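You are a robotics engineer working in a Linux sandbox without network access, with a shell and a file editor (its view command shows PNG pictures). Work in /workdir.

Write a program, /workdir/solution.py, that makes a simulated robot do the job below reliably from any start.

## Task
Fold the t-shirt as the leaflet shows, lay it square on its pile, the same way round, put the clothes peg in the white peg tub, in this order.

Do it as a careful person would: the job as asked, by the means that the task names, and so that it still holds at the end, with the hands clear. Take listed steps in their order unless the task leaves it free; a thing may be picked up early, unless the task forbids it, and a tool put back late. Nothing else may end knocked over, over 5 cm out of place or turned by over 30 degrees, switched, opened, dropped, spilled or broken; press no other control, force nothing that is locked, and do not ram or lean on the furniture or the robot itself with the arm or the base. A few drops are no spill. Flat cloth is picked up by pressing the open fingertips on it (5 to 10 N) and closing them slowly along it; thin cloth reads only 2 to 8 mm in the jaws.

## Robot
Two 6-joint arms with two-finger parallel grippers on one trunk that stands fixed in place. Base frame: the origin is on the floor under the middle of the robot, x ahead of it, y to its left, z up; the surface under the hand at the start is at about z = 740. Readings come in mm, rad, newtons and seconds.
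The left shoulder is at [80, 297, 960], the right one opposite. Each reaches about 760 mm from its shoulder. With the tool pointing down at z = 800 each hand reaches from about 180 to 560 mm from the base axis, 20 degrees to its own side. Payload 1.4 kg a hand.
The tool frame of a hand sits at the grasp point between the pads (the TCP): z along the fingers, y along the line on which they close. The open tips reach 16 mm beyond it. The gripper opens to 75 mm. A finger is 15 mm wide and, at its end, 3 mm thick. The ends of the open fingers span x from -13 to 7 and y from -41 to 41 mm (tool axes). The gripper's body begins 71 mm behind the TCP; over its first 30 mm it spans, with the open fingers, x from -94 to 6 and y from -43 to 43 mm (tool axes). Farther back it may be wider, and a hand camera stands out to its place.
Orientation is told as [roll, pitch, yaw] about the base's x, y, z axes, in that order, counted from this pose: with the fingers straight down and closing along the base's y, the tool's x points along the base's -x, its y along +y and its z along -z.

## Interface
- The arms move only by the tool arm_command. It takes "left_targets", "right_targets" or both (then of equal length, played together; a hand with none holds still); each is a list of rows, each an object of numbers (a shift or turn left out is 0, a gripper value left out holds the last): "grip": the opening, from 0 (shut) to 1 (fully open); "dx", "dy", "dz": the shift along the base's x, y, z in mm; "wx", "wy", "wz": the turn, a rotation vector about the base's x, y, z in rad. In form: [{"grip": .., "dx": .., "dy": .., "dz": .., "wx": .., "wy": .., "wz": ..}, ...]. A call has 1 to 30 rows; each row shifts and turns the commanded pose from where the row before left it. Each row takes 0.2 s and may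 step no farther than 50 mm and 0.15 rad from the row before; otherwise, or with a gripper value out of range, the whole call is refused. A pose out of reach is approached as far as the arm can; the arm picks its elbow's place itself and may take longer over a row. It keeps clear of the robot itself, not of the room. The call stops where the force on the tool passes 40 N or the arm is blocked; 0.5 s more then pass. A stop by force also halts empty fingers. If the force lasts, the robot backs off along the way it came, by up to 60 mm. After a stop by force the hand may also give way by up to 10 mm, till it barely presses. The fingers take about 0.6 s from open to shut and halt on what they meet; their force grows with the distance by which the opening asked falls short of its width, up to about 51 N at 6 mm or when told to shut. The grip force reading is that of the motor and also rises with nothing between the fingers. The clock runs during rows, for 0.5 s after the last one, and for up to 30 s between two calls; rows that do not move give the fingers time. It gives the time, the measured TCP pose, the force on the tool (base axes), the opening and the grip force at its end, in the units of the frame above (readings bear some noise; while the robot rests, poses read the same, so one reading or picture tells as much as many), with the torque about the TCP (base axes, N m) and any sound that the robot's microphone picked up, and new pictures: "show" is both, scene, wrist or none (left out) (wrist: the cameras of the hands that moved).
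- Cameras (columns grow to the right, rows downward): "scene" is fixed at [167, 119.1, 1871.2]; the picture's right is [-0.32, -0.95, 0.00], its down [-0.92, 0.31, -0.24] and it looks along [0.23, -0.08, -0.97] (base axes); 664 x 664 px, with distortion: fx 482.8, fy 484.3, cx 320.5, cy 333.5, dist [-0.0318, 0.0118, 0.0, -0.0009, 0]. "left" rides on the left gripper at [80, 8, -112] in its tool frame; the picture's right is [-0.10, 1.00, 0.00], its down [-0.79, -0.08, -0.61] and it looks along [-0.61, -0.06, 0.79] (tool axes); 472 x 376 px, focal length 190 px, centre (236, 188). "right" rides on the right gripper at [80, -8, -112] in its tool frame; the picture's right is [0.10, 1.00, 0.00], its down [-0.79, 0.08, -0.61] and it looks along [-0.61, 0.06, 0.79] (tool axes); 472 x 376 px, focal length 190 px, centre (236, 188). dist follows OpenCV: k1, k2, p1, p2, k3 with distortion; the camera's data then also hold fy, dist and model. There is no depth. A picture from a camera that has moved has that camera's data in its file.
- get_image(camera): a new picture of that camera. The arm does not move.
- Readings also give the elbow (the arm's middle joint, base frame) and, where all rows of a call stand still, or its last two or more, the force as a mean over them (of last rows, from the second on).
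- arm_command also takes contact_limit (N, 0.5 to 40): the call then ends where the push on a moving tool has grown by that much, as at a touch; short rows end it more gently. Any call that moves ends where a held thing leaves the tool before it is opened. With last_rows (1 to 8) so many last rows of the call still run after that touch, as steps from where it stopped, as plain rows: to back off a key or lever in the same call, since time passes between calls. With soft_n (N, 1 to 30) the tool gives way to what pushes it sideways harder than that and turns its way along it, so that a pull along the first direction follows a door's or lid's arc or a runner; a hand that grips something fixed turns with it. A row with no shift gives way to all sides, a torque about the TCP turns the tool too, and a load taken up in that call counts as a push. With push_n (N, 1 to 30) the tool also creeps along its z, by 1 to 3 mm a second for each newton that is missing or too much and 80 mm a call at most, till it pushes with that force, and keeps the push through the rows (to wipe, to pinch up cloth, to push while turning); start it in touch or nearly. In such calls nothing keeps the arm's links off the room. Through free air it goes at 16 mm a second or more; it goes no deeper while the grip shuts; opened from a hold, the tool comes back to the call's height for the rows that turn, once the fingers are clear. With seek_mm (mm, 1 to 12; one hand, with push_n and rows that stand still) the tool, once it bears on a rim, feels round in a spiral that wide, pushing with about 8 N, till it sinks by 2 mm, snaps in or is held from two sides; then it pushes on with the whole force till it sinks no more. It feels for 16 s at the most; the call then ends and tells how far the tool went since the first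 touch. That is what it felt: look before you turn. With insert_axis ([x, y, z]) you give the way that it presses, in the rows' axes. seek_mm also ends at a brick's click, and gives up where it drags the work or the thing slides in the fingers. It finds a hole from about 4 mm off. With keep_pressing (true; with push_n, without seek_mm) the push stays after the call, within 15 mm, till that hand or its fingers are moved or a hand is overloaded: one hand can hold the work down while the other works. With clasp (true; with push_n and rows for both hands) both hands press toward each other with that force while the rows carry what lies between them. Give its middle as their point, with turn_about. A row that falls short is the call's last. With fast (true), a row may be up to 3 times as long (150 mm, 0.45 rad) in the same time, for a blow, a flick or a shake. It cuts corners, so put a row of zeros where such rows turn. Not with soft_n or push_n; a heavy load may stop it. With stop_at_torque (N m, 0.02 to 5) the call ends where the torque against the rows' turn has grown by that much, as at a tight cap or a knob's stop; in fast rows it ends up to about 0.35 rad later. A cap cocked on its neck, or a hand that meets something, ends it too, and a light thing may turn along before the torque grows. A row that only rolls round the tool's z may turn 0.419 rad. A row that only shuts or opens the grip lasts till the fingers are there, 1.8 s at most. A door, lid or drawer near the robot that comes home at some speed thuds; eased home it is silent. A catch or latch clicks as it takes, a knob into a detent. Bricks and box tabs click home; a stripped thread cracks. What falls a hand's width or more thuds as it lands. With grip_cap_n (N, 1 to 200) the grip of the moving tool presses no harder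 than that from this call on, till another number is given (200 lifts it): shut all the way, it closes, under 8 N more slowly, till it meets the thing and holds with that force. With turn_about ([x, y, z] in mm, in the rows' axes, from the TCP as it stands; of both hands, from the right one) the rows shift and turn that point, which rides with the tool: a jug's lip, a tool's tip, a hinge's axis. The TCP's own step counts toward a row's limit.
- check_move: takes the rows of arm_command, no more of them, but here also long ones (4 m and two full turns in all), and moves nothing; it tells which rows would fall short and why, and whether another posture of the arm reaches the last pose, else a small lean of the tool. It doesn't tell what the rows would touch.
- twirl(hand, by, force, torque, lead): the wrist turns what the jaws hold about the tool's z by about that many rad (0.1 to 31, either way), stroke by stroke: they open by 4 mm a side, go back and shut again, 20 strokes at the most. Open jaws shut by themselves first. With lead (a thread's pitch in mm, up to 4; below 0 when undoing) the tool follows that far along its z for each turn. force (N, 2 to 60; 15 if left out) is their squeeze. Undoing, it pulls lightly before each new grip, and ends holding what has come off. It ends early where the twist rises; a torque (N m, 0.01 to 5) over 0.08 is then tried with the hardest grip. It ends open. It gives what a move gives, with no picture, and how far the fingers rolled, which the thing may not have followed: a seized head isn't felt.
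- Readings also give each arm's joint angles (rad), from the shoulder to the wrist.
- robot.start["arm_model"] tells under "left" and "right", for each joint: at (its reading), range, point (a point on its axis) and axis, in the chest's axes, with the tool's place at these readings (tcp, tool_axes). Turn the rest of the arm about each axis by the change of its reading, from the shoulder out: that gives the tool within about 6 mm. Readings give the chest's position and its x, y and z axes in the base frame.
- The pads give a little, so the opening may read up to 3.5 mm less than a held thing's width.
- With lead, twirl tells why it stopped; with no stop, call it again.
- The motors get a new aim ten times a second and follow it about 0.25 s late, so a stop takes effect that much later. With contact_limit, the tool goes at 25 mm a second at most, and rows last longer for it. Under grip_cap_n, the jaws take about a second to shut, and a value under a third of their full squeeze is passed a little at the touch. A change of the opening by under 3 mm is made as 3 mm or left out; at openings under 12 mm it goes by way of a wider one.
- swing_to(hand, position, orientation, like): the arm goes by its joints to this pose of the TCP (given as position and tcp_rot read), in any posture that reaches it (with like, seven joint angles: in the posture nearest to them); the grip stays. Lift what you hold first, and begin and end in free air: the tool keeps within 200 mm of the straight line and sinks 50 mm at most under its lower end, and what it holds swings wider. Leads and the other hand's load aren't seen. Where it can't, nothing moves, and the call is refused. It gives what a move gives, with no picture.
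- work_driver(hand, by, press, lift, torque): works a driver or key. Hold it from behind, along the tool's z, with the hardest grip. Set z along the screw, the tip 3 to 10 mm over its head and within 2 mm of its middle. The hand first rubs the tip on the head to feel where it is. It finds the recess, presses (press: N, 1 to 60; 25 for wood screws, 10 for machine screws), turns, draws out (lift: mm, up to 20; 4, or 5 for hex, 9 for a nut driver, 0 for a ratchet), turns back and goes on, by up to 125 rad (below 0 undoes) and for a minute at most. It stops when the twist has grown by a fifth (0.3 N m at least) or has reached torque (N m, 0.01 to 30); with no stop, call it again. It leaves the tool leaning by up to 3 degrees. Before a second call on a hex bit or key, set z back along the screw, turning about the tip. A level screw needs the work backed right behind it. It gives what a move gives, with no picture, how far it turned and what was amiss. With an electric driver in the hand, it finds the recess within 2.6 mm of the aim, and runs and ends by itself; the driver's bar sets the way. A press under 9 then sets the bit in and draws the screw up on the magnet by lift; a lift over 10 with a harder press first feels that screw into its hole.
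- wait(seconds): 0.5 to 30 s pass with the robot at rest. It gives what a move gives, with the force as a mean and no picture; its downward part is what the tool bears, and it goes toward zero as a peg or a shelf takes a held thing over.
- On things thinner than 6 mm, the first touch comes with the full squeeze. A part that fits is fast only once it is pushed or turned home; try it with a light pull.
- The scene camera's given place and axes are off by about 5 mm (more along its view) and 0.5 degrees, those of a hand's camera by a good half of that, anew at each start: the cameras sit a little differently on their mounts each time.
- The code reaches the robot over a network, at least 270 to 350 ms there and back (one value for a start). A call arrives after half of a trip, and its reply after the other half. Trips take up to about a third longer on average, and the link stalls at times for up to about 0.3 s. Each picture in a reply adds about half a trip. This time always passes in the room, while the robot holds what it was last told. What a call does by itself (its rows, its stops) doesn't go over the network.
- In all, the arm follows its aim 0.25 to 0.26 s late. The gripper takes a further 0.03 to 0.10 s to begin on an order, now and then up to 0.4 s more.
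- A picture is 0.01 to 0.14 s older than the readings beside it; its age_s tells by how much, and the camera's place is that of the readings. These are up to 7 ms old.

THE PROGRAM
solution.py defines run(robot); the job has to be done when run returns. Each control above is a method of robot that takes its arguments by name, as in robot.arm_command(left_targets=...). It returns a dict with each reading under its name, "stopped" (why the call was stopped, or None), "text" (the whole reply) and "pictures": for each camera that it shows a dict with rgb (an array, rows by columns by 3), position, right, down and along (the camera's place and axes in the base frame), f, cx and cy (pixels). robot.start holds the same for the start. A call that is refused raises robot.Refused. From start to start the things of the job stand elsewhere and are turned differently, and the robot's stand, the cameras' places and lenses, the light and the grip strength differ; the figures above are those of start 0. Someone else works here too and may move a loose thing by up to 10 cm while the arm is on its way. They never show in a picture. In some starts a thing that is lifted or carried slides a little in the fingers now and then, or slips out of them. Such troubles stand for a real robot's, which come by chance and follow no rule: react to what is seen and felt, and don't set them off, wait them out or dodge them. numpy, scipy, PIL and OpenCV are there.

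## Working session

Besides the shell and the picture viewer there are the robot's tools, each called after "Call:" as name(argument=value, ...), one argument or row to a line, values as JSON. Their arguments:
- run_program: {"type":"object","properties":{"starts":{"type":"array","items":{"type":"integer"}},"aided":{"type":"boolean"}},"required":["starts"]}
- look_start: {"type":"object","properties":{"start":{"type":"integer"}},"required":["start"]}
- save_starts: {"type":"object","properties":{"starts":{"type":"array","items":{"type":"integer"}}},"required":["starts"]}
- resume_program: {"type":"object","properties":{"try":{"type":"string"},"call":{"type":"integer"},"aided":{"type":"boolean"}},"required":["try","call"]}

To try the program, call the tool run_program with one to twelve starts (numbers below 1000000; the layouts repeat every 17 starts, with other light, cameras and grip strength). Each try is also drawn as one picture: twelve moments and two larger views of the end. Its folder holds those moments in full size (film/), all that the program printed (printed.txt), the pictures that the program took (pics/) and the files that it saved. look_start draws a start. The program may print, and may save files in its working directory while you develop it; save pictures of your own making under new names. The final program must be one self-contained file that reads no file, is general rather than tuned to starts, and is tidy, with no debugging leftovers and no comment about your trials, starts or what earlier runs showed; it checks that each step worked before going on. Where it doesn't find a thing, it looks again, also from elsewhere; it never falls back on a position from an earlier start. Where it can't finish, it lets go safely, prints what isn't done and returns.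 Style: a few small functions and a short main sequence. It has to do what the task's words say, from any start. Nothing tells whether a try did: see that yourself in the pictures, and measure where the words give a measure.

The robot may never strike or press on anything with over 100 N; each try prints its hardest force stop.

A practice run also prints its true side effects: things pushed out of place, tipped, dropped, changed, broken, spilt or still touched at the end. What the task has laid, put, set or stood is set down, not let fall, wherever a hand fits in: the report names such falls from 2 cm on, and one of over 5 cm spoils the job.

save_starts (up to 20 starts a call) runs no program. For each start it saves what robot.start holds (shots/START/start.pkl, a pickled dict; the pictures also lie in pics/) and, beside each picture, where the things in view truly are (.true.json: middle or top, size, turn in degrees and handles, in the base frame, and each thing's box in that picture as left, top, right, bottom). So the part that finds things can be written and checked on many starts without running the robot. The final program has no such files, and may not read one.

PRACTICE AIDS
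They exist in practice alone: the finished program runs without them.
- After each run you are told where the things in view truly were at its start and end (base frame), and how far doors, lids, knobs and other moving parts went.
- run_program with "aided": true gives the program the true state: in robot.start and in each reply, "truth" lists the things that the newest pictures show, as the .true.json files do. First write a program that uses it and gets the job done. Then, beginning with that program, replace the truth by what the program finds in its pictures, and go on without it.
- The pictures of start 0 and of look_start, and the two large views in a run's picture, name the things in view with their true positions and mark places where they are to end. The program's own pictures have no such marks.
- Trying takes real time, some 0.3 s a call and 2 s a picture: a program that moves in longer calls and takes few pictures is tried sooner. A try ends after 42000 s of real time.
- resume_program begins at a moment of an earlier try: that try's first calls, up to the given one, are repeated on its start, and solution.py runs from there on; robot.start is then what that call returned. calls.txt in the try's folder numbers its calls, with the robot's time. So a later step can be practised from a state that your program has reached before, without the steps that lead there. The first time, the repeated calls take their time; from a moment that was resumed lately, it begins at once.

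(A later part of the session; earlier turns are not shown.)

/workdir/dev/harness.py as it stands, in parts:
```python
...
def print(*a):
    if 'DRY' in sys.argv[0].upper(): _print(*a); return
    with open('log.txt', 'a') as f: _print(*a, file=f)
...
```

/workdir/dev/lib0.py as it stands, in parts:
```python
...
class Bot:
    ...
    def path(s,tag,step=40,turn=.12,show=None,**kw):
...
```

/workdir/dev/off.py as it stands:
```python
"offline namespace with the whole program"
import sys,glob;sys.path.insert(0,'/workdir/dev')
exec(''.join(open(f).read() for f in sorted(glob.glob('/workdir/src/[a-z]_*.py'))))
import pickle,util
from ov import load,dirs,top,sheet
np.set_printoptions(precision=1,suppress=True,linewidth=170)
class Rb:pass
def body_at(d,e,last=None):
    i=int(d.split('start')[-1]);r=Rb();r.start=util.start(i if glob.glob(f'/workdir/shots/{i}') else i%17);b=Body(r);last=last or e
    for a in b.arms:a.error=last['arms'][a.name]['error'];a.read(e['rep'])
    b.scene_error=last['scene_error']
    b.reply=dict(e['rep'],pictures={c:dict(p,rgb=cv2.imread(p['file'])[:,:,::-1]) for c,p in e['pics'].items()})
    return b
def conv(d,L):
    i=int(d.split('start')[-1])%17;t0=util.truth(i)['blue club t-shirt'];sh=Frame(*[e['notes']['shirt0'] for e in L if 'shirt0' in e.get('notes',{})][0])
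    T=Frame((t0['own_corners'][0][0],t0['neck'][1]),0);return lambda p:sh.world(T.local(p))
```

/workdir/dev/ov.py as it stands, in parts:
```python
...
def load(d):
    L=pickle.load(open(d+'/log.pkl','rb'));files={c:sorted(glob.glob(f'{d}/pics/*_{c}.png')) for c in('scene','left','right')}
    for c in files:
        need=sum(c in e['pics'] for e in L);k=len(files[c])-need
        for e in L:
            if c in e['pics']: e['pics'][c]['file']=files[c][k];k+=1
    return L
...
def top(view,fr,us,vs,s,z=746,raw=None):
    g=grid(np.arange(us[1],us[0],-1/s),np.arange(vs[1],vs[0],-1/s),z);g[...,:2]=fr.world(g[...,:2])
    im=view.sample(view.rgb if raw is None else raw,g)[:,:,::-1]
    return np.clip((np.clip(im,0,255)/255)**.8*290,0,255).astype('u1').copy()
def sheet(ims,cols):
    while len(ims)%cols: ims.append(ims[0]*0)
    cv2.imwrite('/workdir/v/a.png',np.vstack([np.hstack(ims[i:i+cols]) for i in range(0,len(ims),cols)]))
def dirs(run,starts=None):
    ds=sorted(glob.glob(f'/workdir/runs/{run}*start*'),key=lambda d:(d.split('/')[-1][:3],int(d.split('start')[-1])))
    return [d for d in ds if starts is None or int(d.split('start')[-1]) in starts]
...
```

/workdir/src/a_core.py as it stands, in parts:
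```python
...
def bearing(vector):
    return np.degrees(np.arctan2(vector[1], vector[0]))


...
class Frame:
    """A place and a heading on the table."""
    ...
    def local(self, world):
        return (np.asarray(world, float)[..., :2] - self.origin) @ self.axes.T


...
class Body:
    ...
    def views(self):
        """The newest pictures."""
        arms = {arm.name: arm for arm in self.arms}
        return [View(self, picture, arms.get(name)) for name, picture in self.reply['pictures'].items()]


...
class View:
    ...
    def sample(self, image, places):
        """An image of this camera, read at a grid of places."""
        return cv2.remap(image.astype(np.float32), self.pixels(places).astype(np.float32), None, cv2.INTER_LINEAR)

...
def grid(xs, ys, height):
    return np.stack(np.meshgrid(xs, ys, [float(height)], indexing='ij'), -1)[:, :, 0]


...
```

View /workdir/v/a.png

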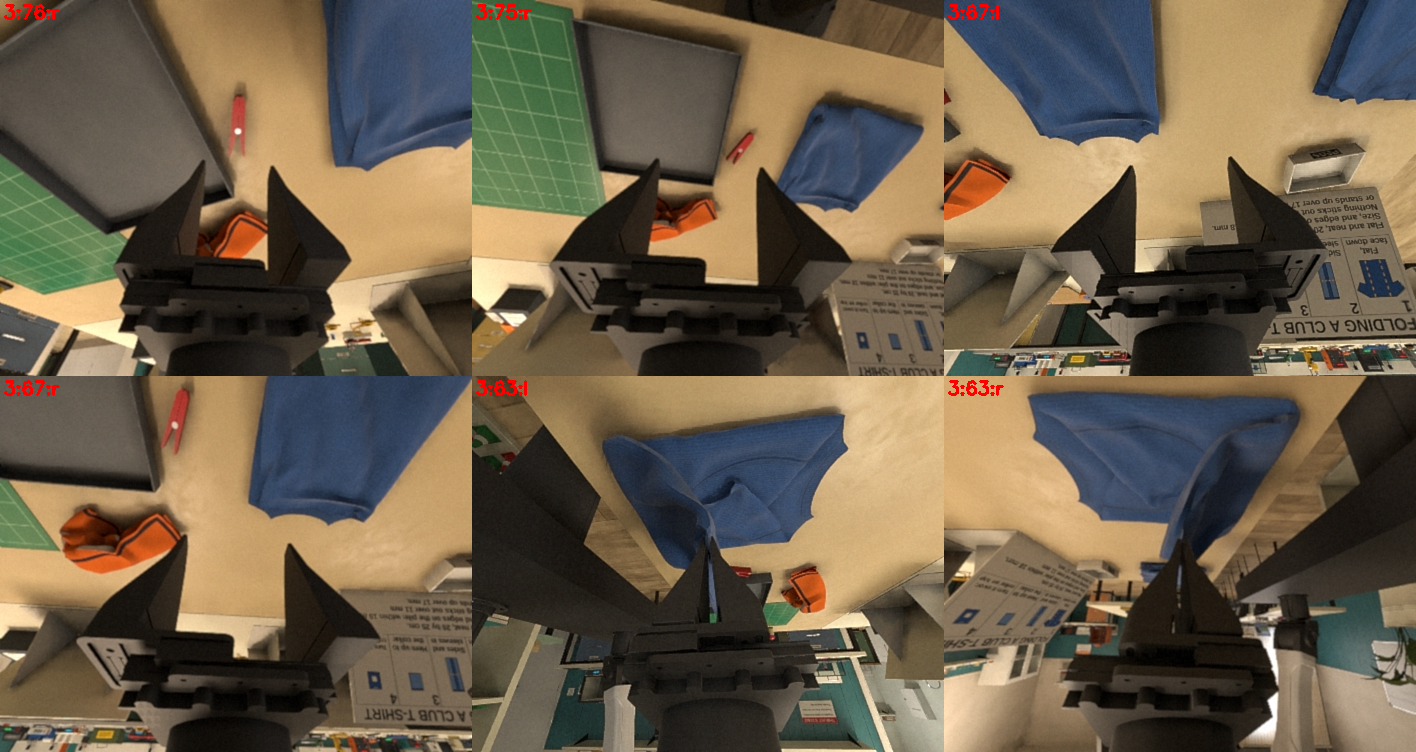

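```bash
cd /workdir && cat > /tmp/t1.py <<'E'
import sys;sys.path.insert(0,'/workdir/dev')
from off import *
d='runs/016_start2';L=load(d)
for e in L[::-1]:
    t=[t for t in e['rep'].get('truth',[]) if 'shirt' in t['name']]
    if len(t)>1:
        for x in t: print(x)
        break
d='runs/016_start3';L=load(d)
for i in 75,77,79:
    b=body_at(d,L[i]);v=b.views()[0]
    xs, ys = np.arange(150, 700, 1.5), np.arange(-600, 660, 1.5)
    red, fiery = (np.uint8(v.sample(mask, grid(xs, ys, 749)) > 0.5) for mask in (v.red(), v.fiery()))
    count, labels = cv2.connectedComponents(cv2.dilate(red, np.ones((7, 7), np.uint8)))
    for label in range(1,count):
        rows, columns = np.nonzero(red * (labels == label))
        places = np.c_[xs[rows], ys[columns]]
        if len(rows)<20: continue
        peg = Frame(places.mean(0), bearing(np.linalg.eigh(np.cov(places.T))[1][:, 1]))
        low, high = np.percentile(peg.local(places), [1, 99], axis=0)
        print(i,len(rows),fiery[labels==label].sum(),peg.origin,high-low)
    print(v.rgb[105:150:5,238])
E
python /tmp/t1.py; cat dev/pw.py; cat dev/tab.py; python dev/tab.py 016 | cut -c1-250
```

```text
{'name': 'blue club t-shirt', 'centre': [310.0, 376.0, 794.0], 'corners': [[228.0, 497.0, 803.0], [185.0, 294.0, 803.0], [406.0, 256.0, 792.0], [445.0, 462.0, 787.0]], 'top_z': 819.0, 'own_corners': [[415.0, 446.0, 790.0], [389.0, 277.0, 786.0], [367.0, 375.0, 797.0], [355.0, 334.0, 787.0]], 'lies_open': 0.3, 'neck': [434.0, 357.0, 783.0]}
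{'name': 'folded blue t-shirt', 'centre': [323.0, 381.0, 771.0], 'size': [215.0, 244.0, 21.0], 'yaw': -100.0, 'tilt': 0, 'foot_top_z': [761.0, 781.0]}
{'name': 'folded blue t-shirt', 'centre': [331.0, 365.0, 750.0], 'size': [215.0, 244.0, 21.0], 'yaw': -102.0, 'tilt': 0, 'foot_top_z': [738.0, 762.0]}
75 222 222 [ 382.4 -172.3] [47.7 14.1]
75 228 421 [ 583. -313.] [35.9 26.9]
[[177.8  61.7  52.9]
 [189.2  69.4  60.1]
 [181.4  69.2  58.4]
 [175.4  70.8  60.8]
 [175.1  76.3  65. ]
 [254.6 248.9 231.5]
 [156.1 117.1  97.4]
 [149.4 114.   85.7]
 [154.  121.9  89.2]]
77 229 229 [ 383.3 -173.5] [48.9 14.4]
77 267 471 [ 581.6 -314.5] [35.9 31.1]
77 20 145 [ 575.  -260.9] [13.4  3.4]
[[ 93.9  57.7  35.3]
 [165.1  63.6  52.7]
 [178.   65.3  54.9]
 [182.1  70.3  60. ]
 [184.3  73.8  64.6]
 [188.1  79.8  67.6]
 [174.8  84.1  70.5]
 [254.7 245.5 231.3]
 [134.   96.9  75.7]]
79 228 228 [ 383.3 -173.2] [49.9 14.5]
79 412 652 [ 583.1 -322.4] [61.7 34.3]
[[ 89.2  46.4  27.3]
 [168.1  63.8  53.6]
 [176.3  64.2  55.2]
 [175.8  68.3  57. ]
 [178.6  72.7  61.2]
 [179.4  73.8  62.6]
 [177.8  92.5  80. ]
 [252.9 234.8 218.5]
 [133.1  94.7  71.9]]
"pw.py RUN starts cam cols scale 'slice' : wrist pictures of the last pinch stage, cropped round the tips"
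import sys;sys.path.insert(0,'/workdir/dev')
from ov import *
run,starts,cams,cols,s=sys.argv[1],eval(sys.argv[2]),sys.argv[3].split(','),int(sys.argv[4]),float(sys.argv[5]);sel=eval(sys.argv[6]);ims=[]
for d in dirs(run,starts):
  L=load(d);k0=max([k for k,e in enumerate(L) if 'pilefit' in e.get('notes',{})][:1]+[0])
  for c in cams:
    for i,e in [(i,e) for i,e in enumerate(L) if i>k0 and e['who'] in('pinch','pinch_end','let_go','lay_on_pile') and c in e['pics']][sel]:
        im=cv2.imread(e['pics'][c]['file'])[40:260,126:346][::-1,::-1]
        im=cv2.resize(im,(int(220*s),)*2,interpolation=cv2.INTER_CUBIC);im=np.clip((im/255)**.75*300,0,255).astype('u1')
        cv2.putText(im,f"{d.split('start')[-1]}:{i+1}{c[0]} {e['rep'][c+'_gripper_width']}",(3,18),0,.55,(0,0,255),2);ims.append(im)
sheet(ims,cols)
import sys,pickle,glob,numpy as np
np.set_printoptions(precision=1,suppress=True,linewidth=200)
R=sys.argv[1]
for d in sorted(glob.glob(f'/workdir/runs/{R}_start*'),key=lambda s:int(s.split('start')[-1])):
    L=pickle.load(open(d+'/log.pkl','rb'));out=[];side=[]
    for i,e in enumerate(L):
        if e['who']=='flip_in': side.append('%s%.1f'%(e['moved'][0][0],e['rep'][e['moved'][0]+'_gripper_width']))
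        if e['who']=='fold_hem': break
        if e['who']=='pinch_end' and L[i-1]['who']=='pinch':
            p=L[i-1]
            for h in e['moved']:
                a=p['arms'][h];out.append('%s w%.1f/%.1f tip%s miss%s F%s%s'%(h[0],p['rep'][h+'_gripper_width'],e['rep'][h+'_gripper_width'],a['tip'].round().astype(int),(a['tip']-a['goal'][0]).round().astype(int),np.round(p['rep'][h+'_contact_force']).astype(int),'' if p['ok'] else ' STOP'))
    print(d.split('_')[-1],' '.join(side));print('    '+'\n    '.join(out))
start0 l3.4 l4.9 r4.6 r3.4
    l w3.4/3.4 tip[298  78 742] miss[-6 -3  0] F[-7  2 11]
    r w3.4/3.4 tip[307 -76 742] miss[-5  3  0] F[-8 -2 11]
start1 l3.8 l3.5 r3.8 r3.2
    l w1.9/1.9 tip[312  -1 736] miss[-9  3 -6] F[-6  3  9]
    r w3.8/3.8 tip[ 311 -161  743] miss[-8 -1  1] F[-9 -1 13]
    l w2.2/2.2 tip[314  -5 736] miss[-11   0  -7] F[-7  2  8]
    l w2.2/2.2 tip[316  -4 735] miss[-13   1  -8] F[-6  1  8]
start2 l3.4 l2.1 r2.9 r4.6
    l w3.6/3.6 tip[309  39 743] miss[-4 -5  1] F[-7  3  9]
    r w4.0/3.8 tip[ 306 -105  744] miss[-7  3  2] F[-8 -2 16]
start3 l3.4 l4.4 r2.7 r3.7
    l w2.0/2.0 tip[318 123 742] miss[-6 -2 -1] F[-7  2 12]
    r w2.4/2.4 tip[307 -36 740] miss[-8  3 -2] F[-6 -1  9]
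    l w3.1/2.7 tip[321 122 741] miss[-7 -3 -1] F[-8  2 11]
    r w1.7/1.7 tip[309 -36 740] miss[-9  4 -3] F[-7 -2  8]
    r w1.7/1.7 tip[313 -38 740] miss[-9  1 -2] F[-6 -1  8]
start4 l4.1 l2.9 r3.6 r4.8
    l w4.6/2.4 tip[306  40 742] miss[-5 -6  0] F[-6  3 12]
    r w2.4/2.4 tip[ 298 -109  739] miss[-10   1  -3] F[-7 -2 12]
    l w2.9/2.9 tip[308  39 742] miss[-6 -6  0] F[-7  2 11]
    r w1.9/1.9 tip[ 299 -109  739] miss[-13   0  -3] F[-7 -2 11]
    r w2.4/2.2 tip[ 303 -107  739] miss[-13   2  -3] F[-7  0 10]
start5 l3.1 l4.3 r3.1 r3.6
    l w2.9/2.9 tip[299  85 742] miss[-6 -3  0] F[-7  3 10]
    r w2.9/2.7 tip[310 -68 742] miss[-4  3  0] F[-7 -3 10]
start6 l3.0 l4.4 r3.7 r2.2
    l w2.2/2.2 tip[308 109 745] miss[-5 -2  3] F[-7  2 14]
    r w4.4/4.4 tip[303 -51 741] miss[-7  3 -2] F[-7 -2  9]
    l w3.7/3.3 tip[310 107 744] miss[-7 -4  1] F[-8  2 16]
start7 l2.9 l4.0 r4.0 r4.3
    l w4.0/3.6 tip[302 -77 742] miss[-4 -8  0] F[-6  4  8]
    r w4.0/4.0 tip[ 314 -226  742] miss[-7  0  0] F[-8  1 12]
start8 l3.9 l2.7 r3.9 r2.5
    l w2.8/2.8 tip[307  13 738] miss[-6 -1 -5] F[-6  1  6]
    r w4.2/4.1 tip[ 307 -136  745] miss[-2  3  3] F[-9 -2 16]
start9 l2.8 l2.8 r3.5 r5.0
    l w3.8/3.8 tip[304 -26 741] miss[-2 -5 -2] F[-6  3  8]
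    r w2.0/2.0 tip[ 310 -176  742] miss[-2  2  0] F[-7 -1  9]
    r w1.8/1.8 tip[ 315 -175  742] miss[-1  2  0] F[-8  0  9]
    r w4.5/2.0 tip[ 317 -175  741] miss[-3  3 -1] F[-6 -1 11]
start12 l4.0 l2.6 r3.6 r3.4
    l w2.0/2.0 tip[303 -63 745] miss[ -3 -10   2] F[-6  5  8]
    r w4.4/4.2 tip[ 301 -209  742] miss[-6  1  0] F[-8  0 12]
    l w4.8/3.0 tip[303 -62 744] miss[-6 -9  2] F[-6  3  9]
start14 l2.8 l4.5 r3.8 r3.1
    l w3.1/2.8 tip[306 108 741] miss[-7 -3 -2] F[-8  2 10]
    r w4.5/4.5 tip[312 -45 744] miss[-2  6  1] F[-6 -2  8]
```

```bash
cd /workdir && cat dev/ov.py; cat dev/sq.py; cat dev/wp.py; grep -h -E "strip \[|pack \[|truth" runs/016_start{0,1,2,8,9}/log.txt | cut -c1-220
```

```text
"ov.py RUN step cols scale [starts]: top-down scene views in the shirt frame, for each start of a round; step = index among scene pictures of parked arms"
import sys,glob,pickle,cv2,numpy as np
sys.path.insert(0,'/workdir/src');sys.path.insert(0,'/workdir/dev')
from a_core import *
import util
class Rb:pass
def load(d):
    L=pickle.load(open(d+'/log.pkl','rb'));files={c:sorted(glob.glob(f'{d}/pics/*_{c}.png')) for c in('scene','left','right')}
    for c in files:
        need=sum(c in e['pics'] for e in L);k=len(files[c])-need
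        for e in L:
            if c in e['pics']: e['pics'][c]['file']=files[c][k];k+=1
    return L
def body_at(d,e,last=None):
    i=int(d.split('start')[-1]);r=Rb();r.start=util.start(i if glob.glob(f'/workdir/shots/{i}') else i%17);b=Body(r);last=last or e
    for a in b.arms:a.error=last['arms'][a.name]['error'];a.read(e['rep'])
    b.scene_error=last['scene_error']
    b.reply=dict(e['rep'],pictures={c:dict(p,rgb=cv2.imread(p['file'])[:,:,::-1]) for c,p in e['pics'].items()})
    return b
def top(view,fr,us,vs,s,z=746,raw=None):
    g=grid(np.arange(us[1],us[0],-1/s),np.arange(vs[1],vs[0],-1/s),z);g[...,:2]=fr.world(g[...,:2])
    im=view.sample(view.rgb if raw is None else raw,g)[:,:,::-1]
    return np.clip((np.clip(im,0,255)/255)**.8*290,0,255).astype('u1').copy()
def sheet(ims,cols):
    while len(ims)%cols: ims.append(ims[0]*0)
    cv2.imwrite('/workdir/v/a.png',np.vstack([np.hstack(ims[i:i+cols]) for i in range(0,len(ims),cols)]))
def dirs(run,starts=None):
    ds=sorted(glob.glob(f'/workdir/runs/{run}*start*'),key=lambda d:(d.split('/')[-1][:3],int(d.split('start')[-1])))
    return [d for d in ds if starts is None or int(d.split('start')[-1]) in starts]
if __name__=='__main__':
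    run,steps,cols,s=sys.argv[1],[int(x) for x in sys.argv[2].split(',')],int(sys.argv[3]),float(sys.argv[4]);ims=[]
    vs=eval(sys.argv[6]) if len(sys.argv)>6 else (-220,220)
    for d in dirs(run,eval(sys.argv[5]) if len(sys.argv)>5 else None):
        L=load(d);E=[e for e in L if 'shirt' in e.get('notes',{})];fr=Frame(*E[0]['notes']['shirt'])
        for k in steps:
            e=E[min(k,len(E)-1)];b=body_at(d,e);v=[v for v in b.views() if v.arm is None][0]
            im=top(v,fr,(-30,520),vs,s,raw=b.reply['pictures']['scene']['rgb'])
            for y in(-104,104):
                for u in range(0,500,20):cv2.circle(im,(int((vs[1]-y)*s),int((520-u)*s)),1,(0,0,255),-1)
            cv2.putText(im,d.split('start')[-1]+':'+str(k),(3,18),0,.6,(0,0,255),2);ims.append(im)
    sheet(ims,cols)
"sq.py RUN starts who cams cols scale first last: wrist pictures, turned upright"
import sys;sys.path.insert(0,'/workdir/dev')
from ov import *
run,starts,who,cams,cols,s=sys.argv[1],eval(sys.argv[2]),sys.argv[3].split(','),sys.argv[4].split(','),int(sys.argv[5]),float(sys.argv[6]);sel=eval(sys.argv[7]) if len(sys.argv)>7 else slice(None)
ims=[]
for d in dirs(run,starts):
  L=load(d)
  for c in cams:
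    for i,e in [(i,e) for i,e in enumerate(L) if e['who'] in who and c in e['pics']][sel]:
        im=cv2.imread(e['pics'][c]['file']);b=body_at(d,e);v=[v for v in b.views() if (v.arm.name if v.arm else 'scene')==c][0]
        if c=='scene':
            m=np.mean([e['arms'][a]['tip'] for a in e['moved']],0);p=v.pixels(m[None])[0];w=int(230*v.lens[0,0]/np.linalg.norm(v.place-m))
            im=cv2.getRectSubPix(im,(2*w,2*w),tuple(map(float,p)))
        else:
            p=v.pixels(v.arm.tip[None])[0]*.5+np.array([236,150])*.5;u=UP@v.axes;a=np.degrees(np.arctan2(u[0],-u[1]))
            M=cv2.getRotationMatrix2D(tuple(map(float,p)),float(a),1);M[:,2]+=150-p;im=cv2.warpAffine(im,M,(300,300))
        im=cv2.resize(im,(int(300*s),)*2,interpolation=cv2.INTER_CUBIC);im=np.clip((im/255)**.8*290,0,255).astype('u1')
        cv2.putText(im,d.split('start')[-1]+':'+str(i+1)+c[0],(3,18),0,.6,(0,0,255),2);ims.append(im)
sheet(ims,cols)
"wp.py RUN starts which cols scale: top-down wrist views at the n-th measuring of the pack"
import sys;sys.path.insert(0,'/workdir/dev')
from ov import *
run,starts,ns,cols,s=sys.argv[1],eval(sys.argv[2]),eval(sys.argv[3]),int(sys.argv[4]),float(sys.argv[5]);ims=[]
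for n in ns:
  for d in dirs(run,starts):
    L=load(d);I=[i for i,e in enumerate(L) if 'pack' in e.get('notes',{})];i=I[min(n,len(I)-1)];o,h,size=L[i]['notes']['pack'];fr=Frame(o,h)
    vs={v.arm.name:v for v in body_at(d,L[i]).views()};a,b=(top(vs[c],fr,(-150,160),(-135,135),s,z=755) for c in('left','right'))
    vs={v.arm.name:v for v in body_at(d,L[i-1]).views()};a2,b2=(top(vs[c],fr,(-150,160),(-135,135),s,z=755) for c in('left','right'))
    w=a.shape[1]//2;k=int(150*s);im=np.vstack([np.hstack([a[:k,:w],b[:k,w:]]),np.hstack([a2[k:,:w],b2[k:,w:]])])
    im=np.clip((im.astype(float)-20)*1.45,0,255).astype('u1')
    cv2.putText(im,f"{d.split('start')[-1]}:{n} {size[0]:.0f}x{size[1]:.0f} {h:.0f}",(3,14),0,.5,(0,0,255),1);ims.append(im)
sheet(ims,cols)
   strip [398.1  19.6] -0.5 [473.  213.8]
   strip [519.  11.] 2.8 [477.9 212.6]
   pack [416.7   8.7] 3.5 [231.4 215.4]
   truth [[[542, 126, 760], [319, 113, 757], [332, -101, 750], [557, -67, 752]], 782, [546, 23, 742], [[552, -15, 745], [548, 62, 745], [453, -44, 745], [451, 51, 751]]]
   pack [363.9  33. ] -18.8 [232.8 212.7]
   truth [[[291, 155, 751], [238, -30, 761], [447, -99, 757], [512, 101, 753]], 780, [269, 68, 742], [[277, 105, 745], [254, 32, 745], [378, 95, 745], [348, 5, 750]]]
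   strip [393.7 -71.3] -1.3 [486.6 215.7]
   strip [531.7 -85.2] -0.7 [479.6 207.9]
   pack [406.8 -95.6] 0.4 [234.2 215.2]
   truth [[[530, 9, 744], [301, 15, 762], [312, -201, 752], [534, -192, 744]], 776, [540, -96, 742], [[540, -129, 746], [494, -46, 748], [435, -134, 751], [441, -37, 750]]]
   pack [357.7 -21.2] -21.1 [233.9 215. ]
   truth [[[308, 117, 744], [232, -68, 745], [442, -157, 765], [515, 42, 750]], 776, [264, 32, 742], [[278, 62, 745], [287, -32, 748], [375, 26, 751], [333, -62, 751]]]
   strip [400.7 -21.6] -0.4 [474.1 205.3]
   strip [522.  -31.7] 0.1 [474.2 205. ]
   pack [410.  -33.2] -2.5 [229.8 209.7]
   truth [[[311, 73, 754], [304, -133, 751], [533, -129, 762], [538, 65, 755]], 776, [536, -36, 742], [[534, -67, 745], [533, 16, 747], [431, -80, 752], [445, 22, 753]]]
   pack [363.6  10.1] -7.6 [230.6 211.4]
   truth [[[272, 122, 760], [248, -71, 755], [473, -99, 753], [500, 104, 751]], 776, [261, 30, 742], [[266, 61, 745], [258, -21, 747], [369, 64, 751], [345, -39, 751]]]
   strip [406.1 -54.3] -2.3 [471.5 206.6]
   strip [519.8 -66.8] -1.2 [473.2 204.5]
   pack [421.1 -59.8] -1.4 [229.4 214.3]
   truth [[[529, 39, 748], [316, 44, 755], [316, -159, 759], [532, -169, 744]], 778, [541, -74, 742], [[537, -97, 745], [533, -38, 744], [434, -97, 753], [451, -3, 750]]]
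   pack [364.7   5.5] -17.5 [231.2 215.9]
   truth [[[303, 133, 742], [241, -65, 749], [445, -131, 756], [504, 60, 757]], 776, [264, 45, 742], [[275, 67, 745], [262, 9, 745], [372, 35, 752], [329, -49, 750]]]
   strip [401.1 -75.2] -0.0 [473.2 209.7]
   strip [519.5 -92.1] 2.0 [477.2 208.2]
   pack [410.2 -86.8] 0.7 [232.2 212.5]
   truth [[[530, 18, 745], [304, 16, 749], [314, -198, 754], [533, -183, 746]], 783, [540, -78, 742], [[513, -104, 745], [532, -33, 746], [439, -146, 746], [435, -33, 750]]]
   pack [352.8  -9.5] -13.1 [235.7 213.1]
   truth [[[282, 117, 746], [233, -76, 744], [450, -132, 761], [496, 76, 754]], 782, [248, 19, 742], [[280, 36, 744], [245, -27, 746], [362, 57, 746], [339, -53, 750]]]
```

```bash
cd /workdir && python dev/wp.py 016 "[0,1,2,4,5,6,7,8,9,12,14]" "[0]" 4 1.45
```

```text
(no output)
```

View /workdir/v/a.png

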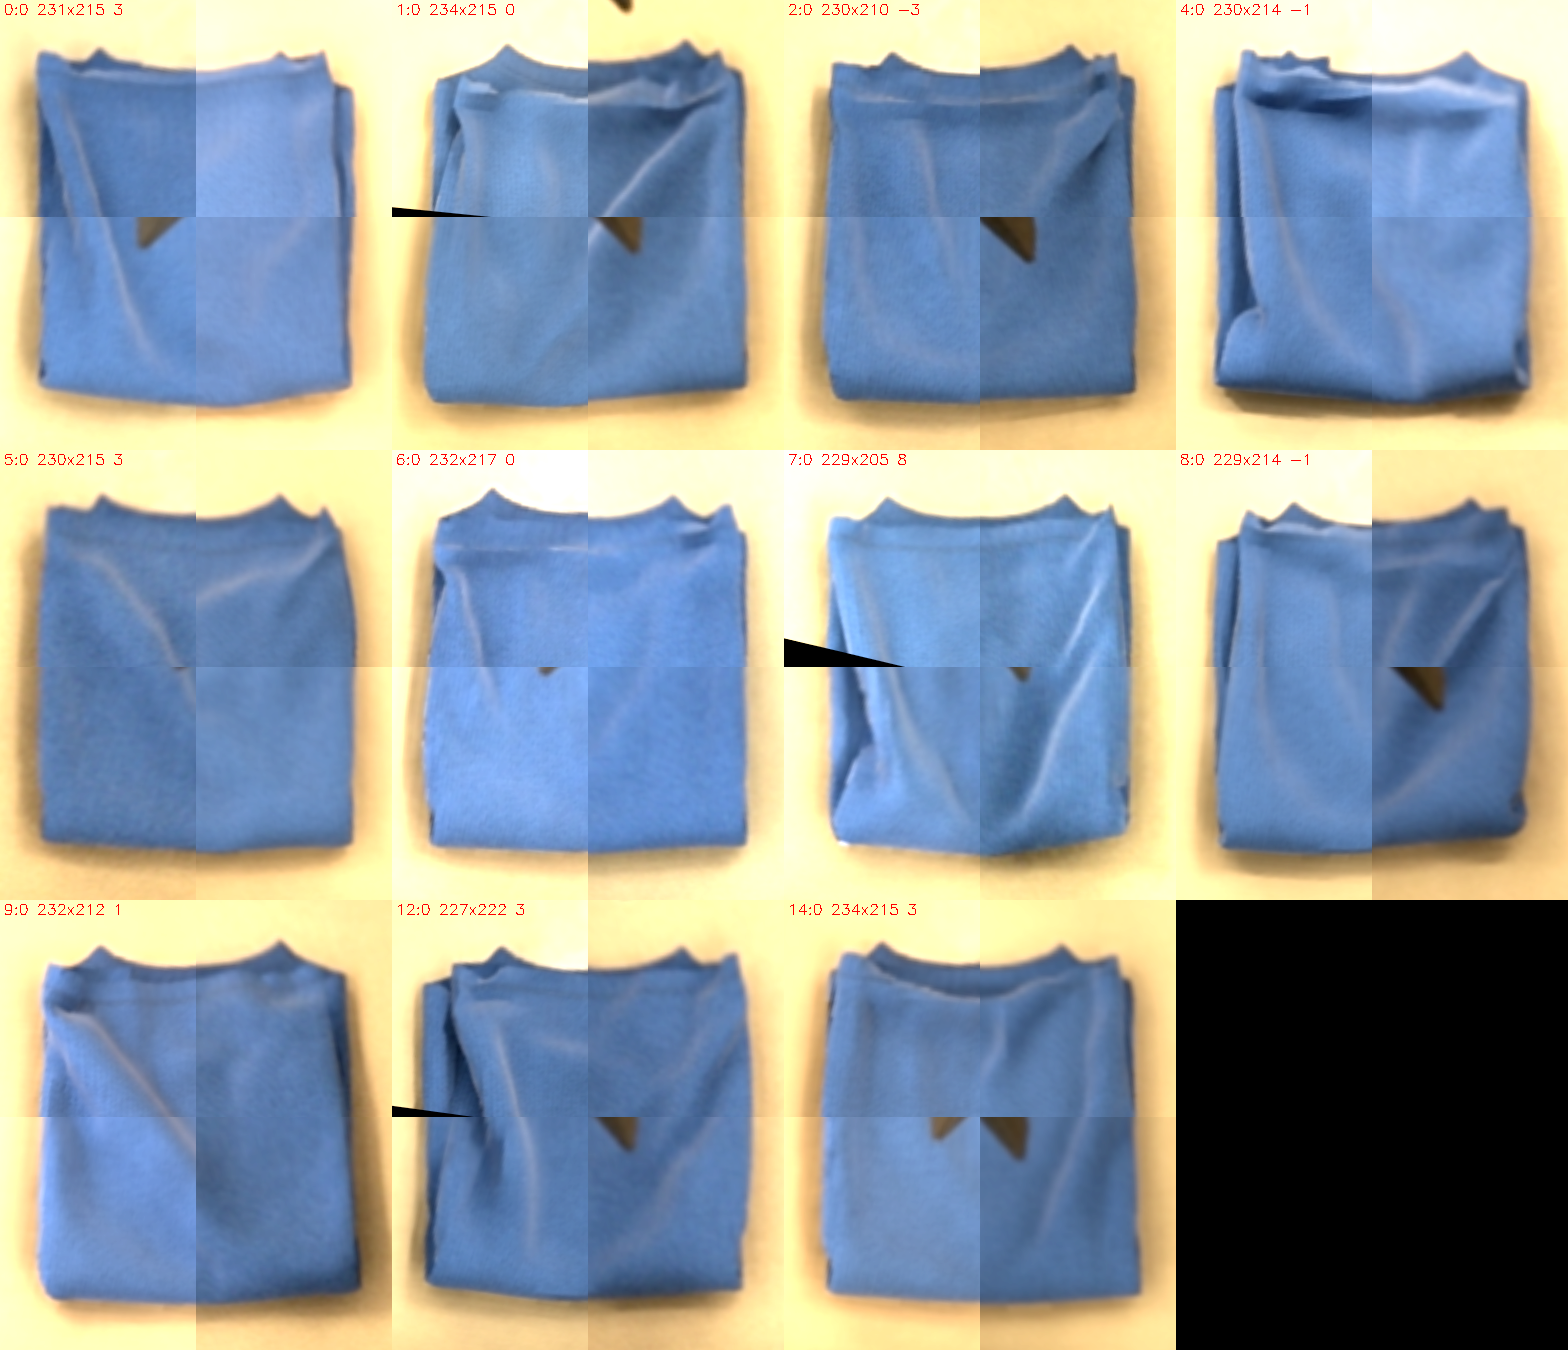

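```bash
cd /workdir && ls runs/016_start2/film && cat > dev/lp.py <<'E'
"lp.py RUN starts cols scale: top-down wrist views of the laid shirt in the true pile's frame"
import sys;sys.path.insert(0,'/workdir/dev')
from ov import *
run,starts,cols,s=sys.argv[1],eval(sys.argv[2]),int(sys.argv[3]),float(sys.argv[4]);ims=[]
for d in dirs(run,starts):
    L=load(d);I=[i for i,e in enumerate(L) if 'pilefit' in e.get('notes',{})];P=[e['notes']['pile'] for e in L if 'pile' in e.get('notes',{})]
    if not P: continue
    i=I[-1];fr=Frame(*P[-1])
    a,b=(top(body_at(d,L[k]).views()[0],fr,(-150,160),(-150,150),s,z=797) for k in(i,i-1))
    k=int(90*s);im=np.vstack([a[:k],b[k:]])
    im=np.clip((im.astype(float)-20)*1.3,0,255).astype('u1')
    cv2.rectangle(im,(int((150-107)*s),int((160-122)*s)),(int((150+107)*s),int((160+122)*s)),(0,0,255),1)
    cv2.putText(im,d.split('start')[-1],(3,14),0,.5,(0,0,255),1);ims.append(im)
sheet(ims,cols)
E
python dev/lp.py 016 None 4 1.35
```

```text
00_0s.png
01_28s.png
02_54s.png
03_80s.png
04_106s.png
05_135s.png
06_171s.png
07_217s.png
08_240s.png
09_253s.png
10_288s.png
11_357s.png
```

View /workdir/v/a.png

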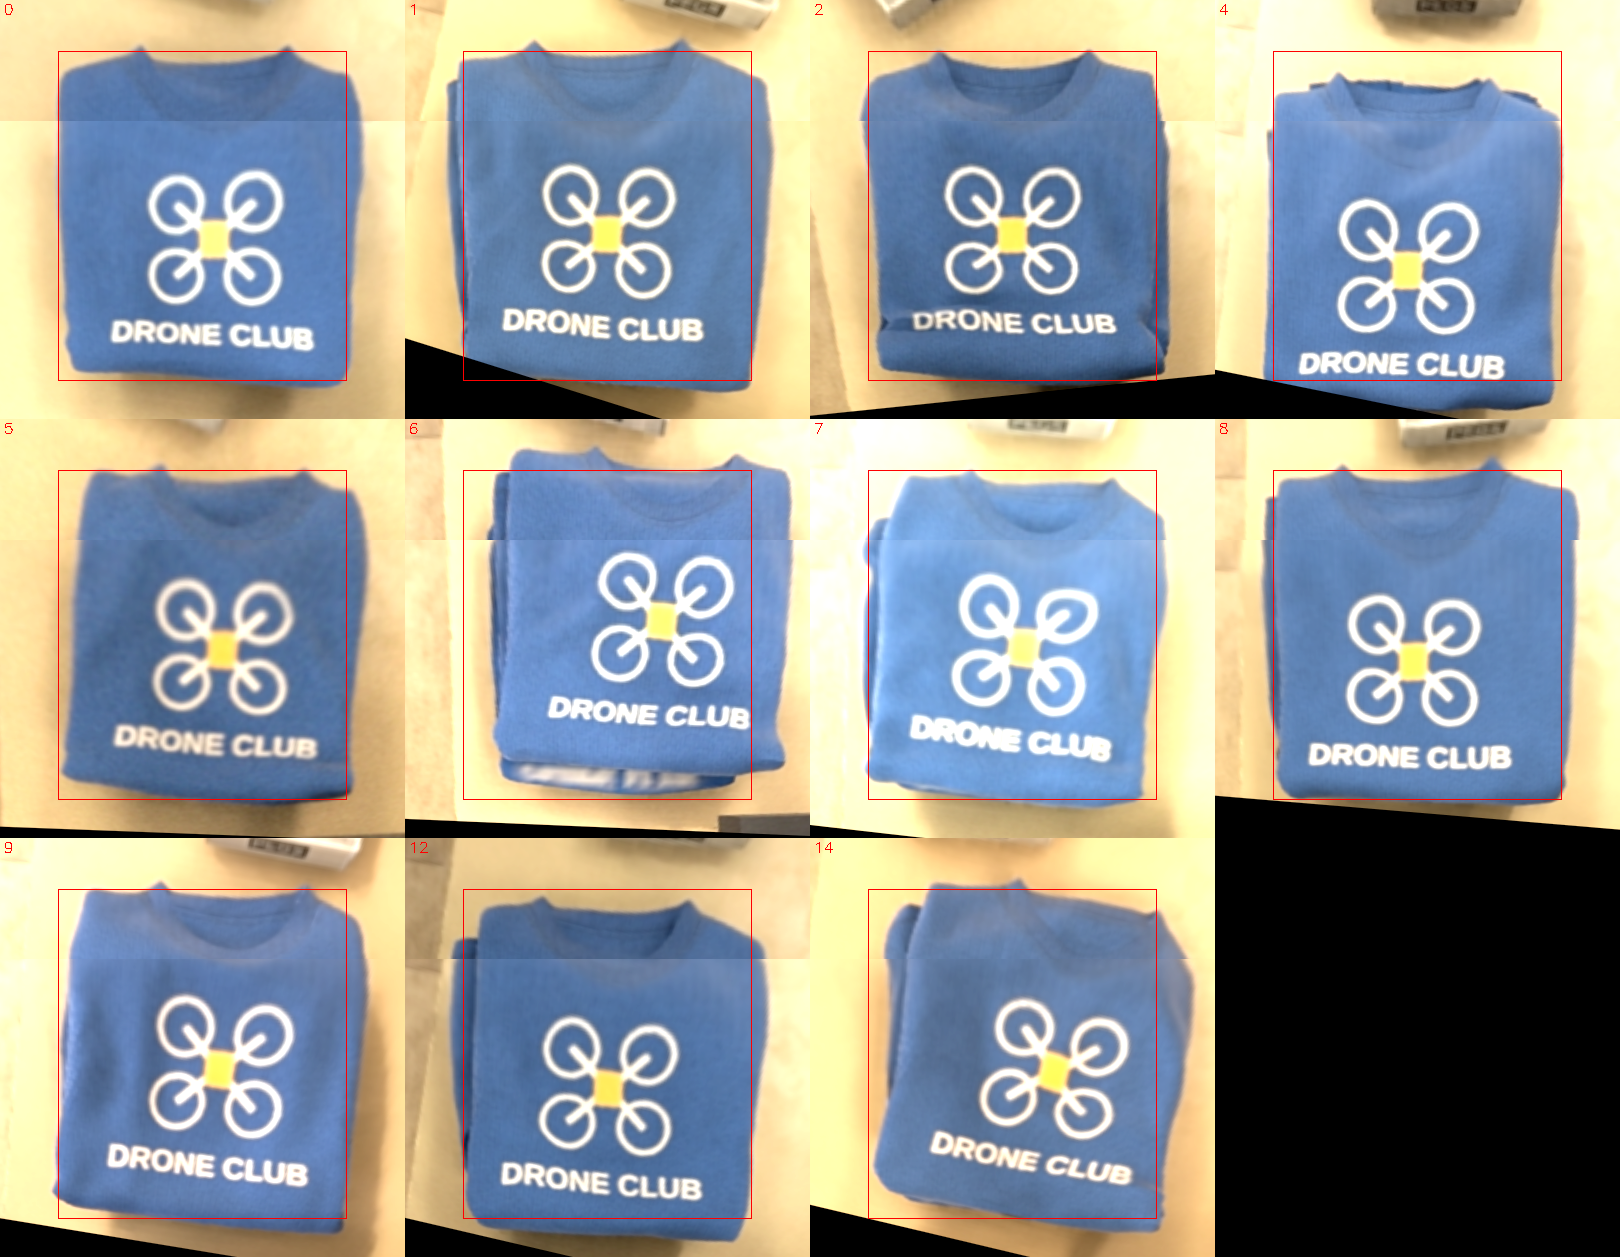

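```bash
cd /workdir && python dev/sq.py 016 "[0,2,14]" pinch,pinch_end,lead left,right 7 0.75 "slice(-7,None)"; grep -E " (lead|pinch|pinch_end|let_go) " runs/016_start0/log.txt | tail -18 | cut -c1-150
```

```text
 54 let_go    t=165.7 T=3490 l tip [564.6 116.5 853.3] miss [7.7 2.1 9.3] F [-12.2, 2.4, -1.2] w 30.0 0.1 
 54 let_go    t=165.7 T=3490 r tip [579.4 -63.9 860.2] miss [ 8.2 -4.2 16.2] F [9.4, 3.4, 0.5] w 30.0 0.0 
 74 pinch     t=231.0 T=4656 l tip [471.1  80.9 747.3] miss [ 4.8 -3.1  1.3] F [8.6, -3.4, 6.5] w 7.6 23.4 
 74 pinch     t=231.0 T=4656 r tip [423.6 -71.1 746.4] miss [ 9.9 -1.2  0.4] F [7.4, -0.5, 0.6] w 7.2 22.0 
 75 pinch_end t=233.0 T=4771 l tip [470.7  80.3 755.4] miss [ 4.5 -3.7 -0.6] F [-1.6, -0.1, -2.2] w 7.2 22.7 
 75 pinch_end t=233.0 T=4771 r tip [416.8 -70.9 758.5] miss [ 3.1 -1.   2.5] F [0.6, -0.9, -4.4] w 6.8 21.5 
 76 lead      t=236.7 T=4965 l tip [ 373.9  119.4 1018.4] miss [-4.1 -0.1 -1.4] F [4.3, -2.6, 4.5] w 7.2 21.8 
 76 lead      t=236.7 T=4965 r tip [ 319.7  -41.4 1020.8] miss [-2.5  2.5  1. ] F [1.2, -0.6, -4.5] w 6.8 19.9 
 77 lead      t=240.9 T=5148 l tip [ 453.6  496.4 1015.7] miss [ 1.7  2.3 -4.1] F [-6.2, -8.6, -5.1] w 7.2 21.3 
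 77 lead      t=240.9 T=5148 r tip [ 450.4  324.6 1017.4] miss [-4.7  3.1 -2.4] F [-6.3, -15.0, -1.9] w 6.5 18.6 
 78 lead      t=246.3 T=5432 l tip [266.  488.5 830.6] miss [-0.1 -2.1 -1.5] F [1.6, -1.3, 2.8] w 7.2 20.7 
 78 lead      t=246.3 T=5432 r tip [271.4 319.  835.4] miss [2.1 1.  3.2] F [-0.6, -0.7, 2.0] w 6.5 18.6 
 79 lead      t=249.7 T=5604 l tip [250.1 490.8 810.6] miss [0.  0.5 0.6] F [0.7, -1.3, 3.7] w 7.2 21.0 
 79 lead      t=249.7 T=5604 r tip [255.5 320.6 815.5] miss [2.2 2.9 5.5] F [-4.1, -8.0, 0.3] w 6.5 18.2 
 80 lead      t=252.0 T=5715 l tip [243.9 489.6 799.2] miss [ 0.8 -0.6  3.2] F [2.4, -0.6, 5.4] w 7.2 21.1 
 80 lead      t=252.0 T=5715 r tip [249.3 321.4 805.1] miss [3.  3.9 9.1] F [0.0, 0.5, 3.8] w 6.5 18.1 
 81 let_go    t=255.1 T=5854 l tip [208.8 500.6 875.4] miss [ 4.8 11.2 -0.6] F [-0.2, -1.9, -2.1] w 26.2 0.0 
 81 let_go    t=255.1 T=5854 r tip [202.2 320.5 868.1] miss [-5.   3.6 -7.9] F [0.7, -0.2, -1.9] w 26.2 0.0 
```

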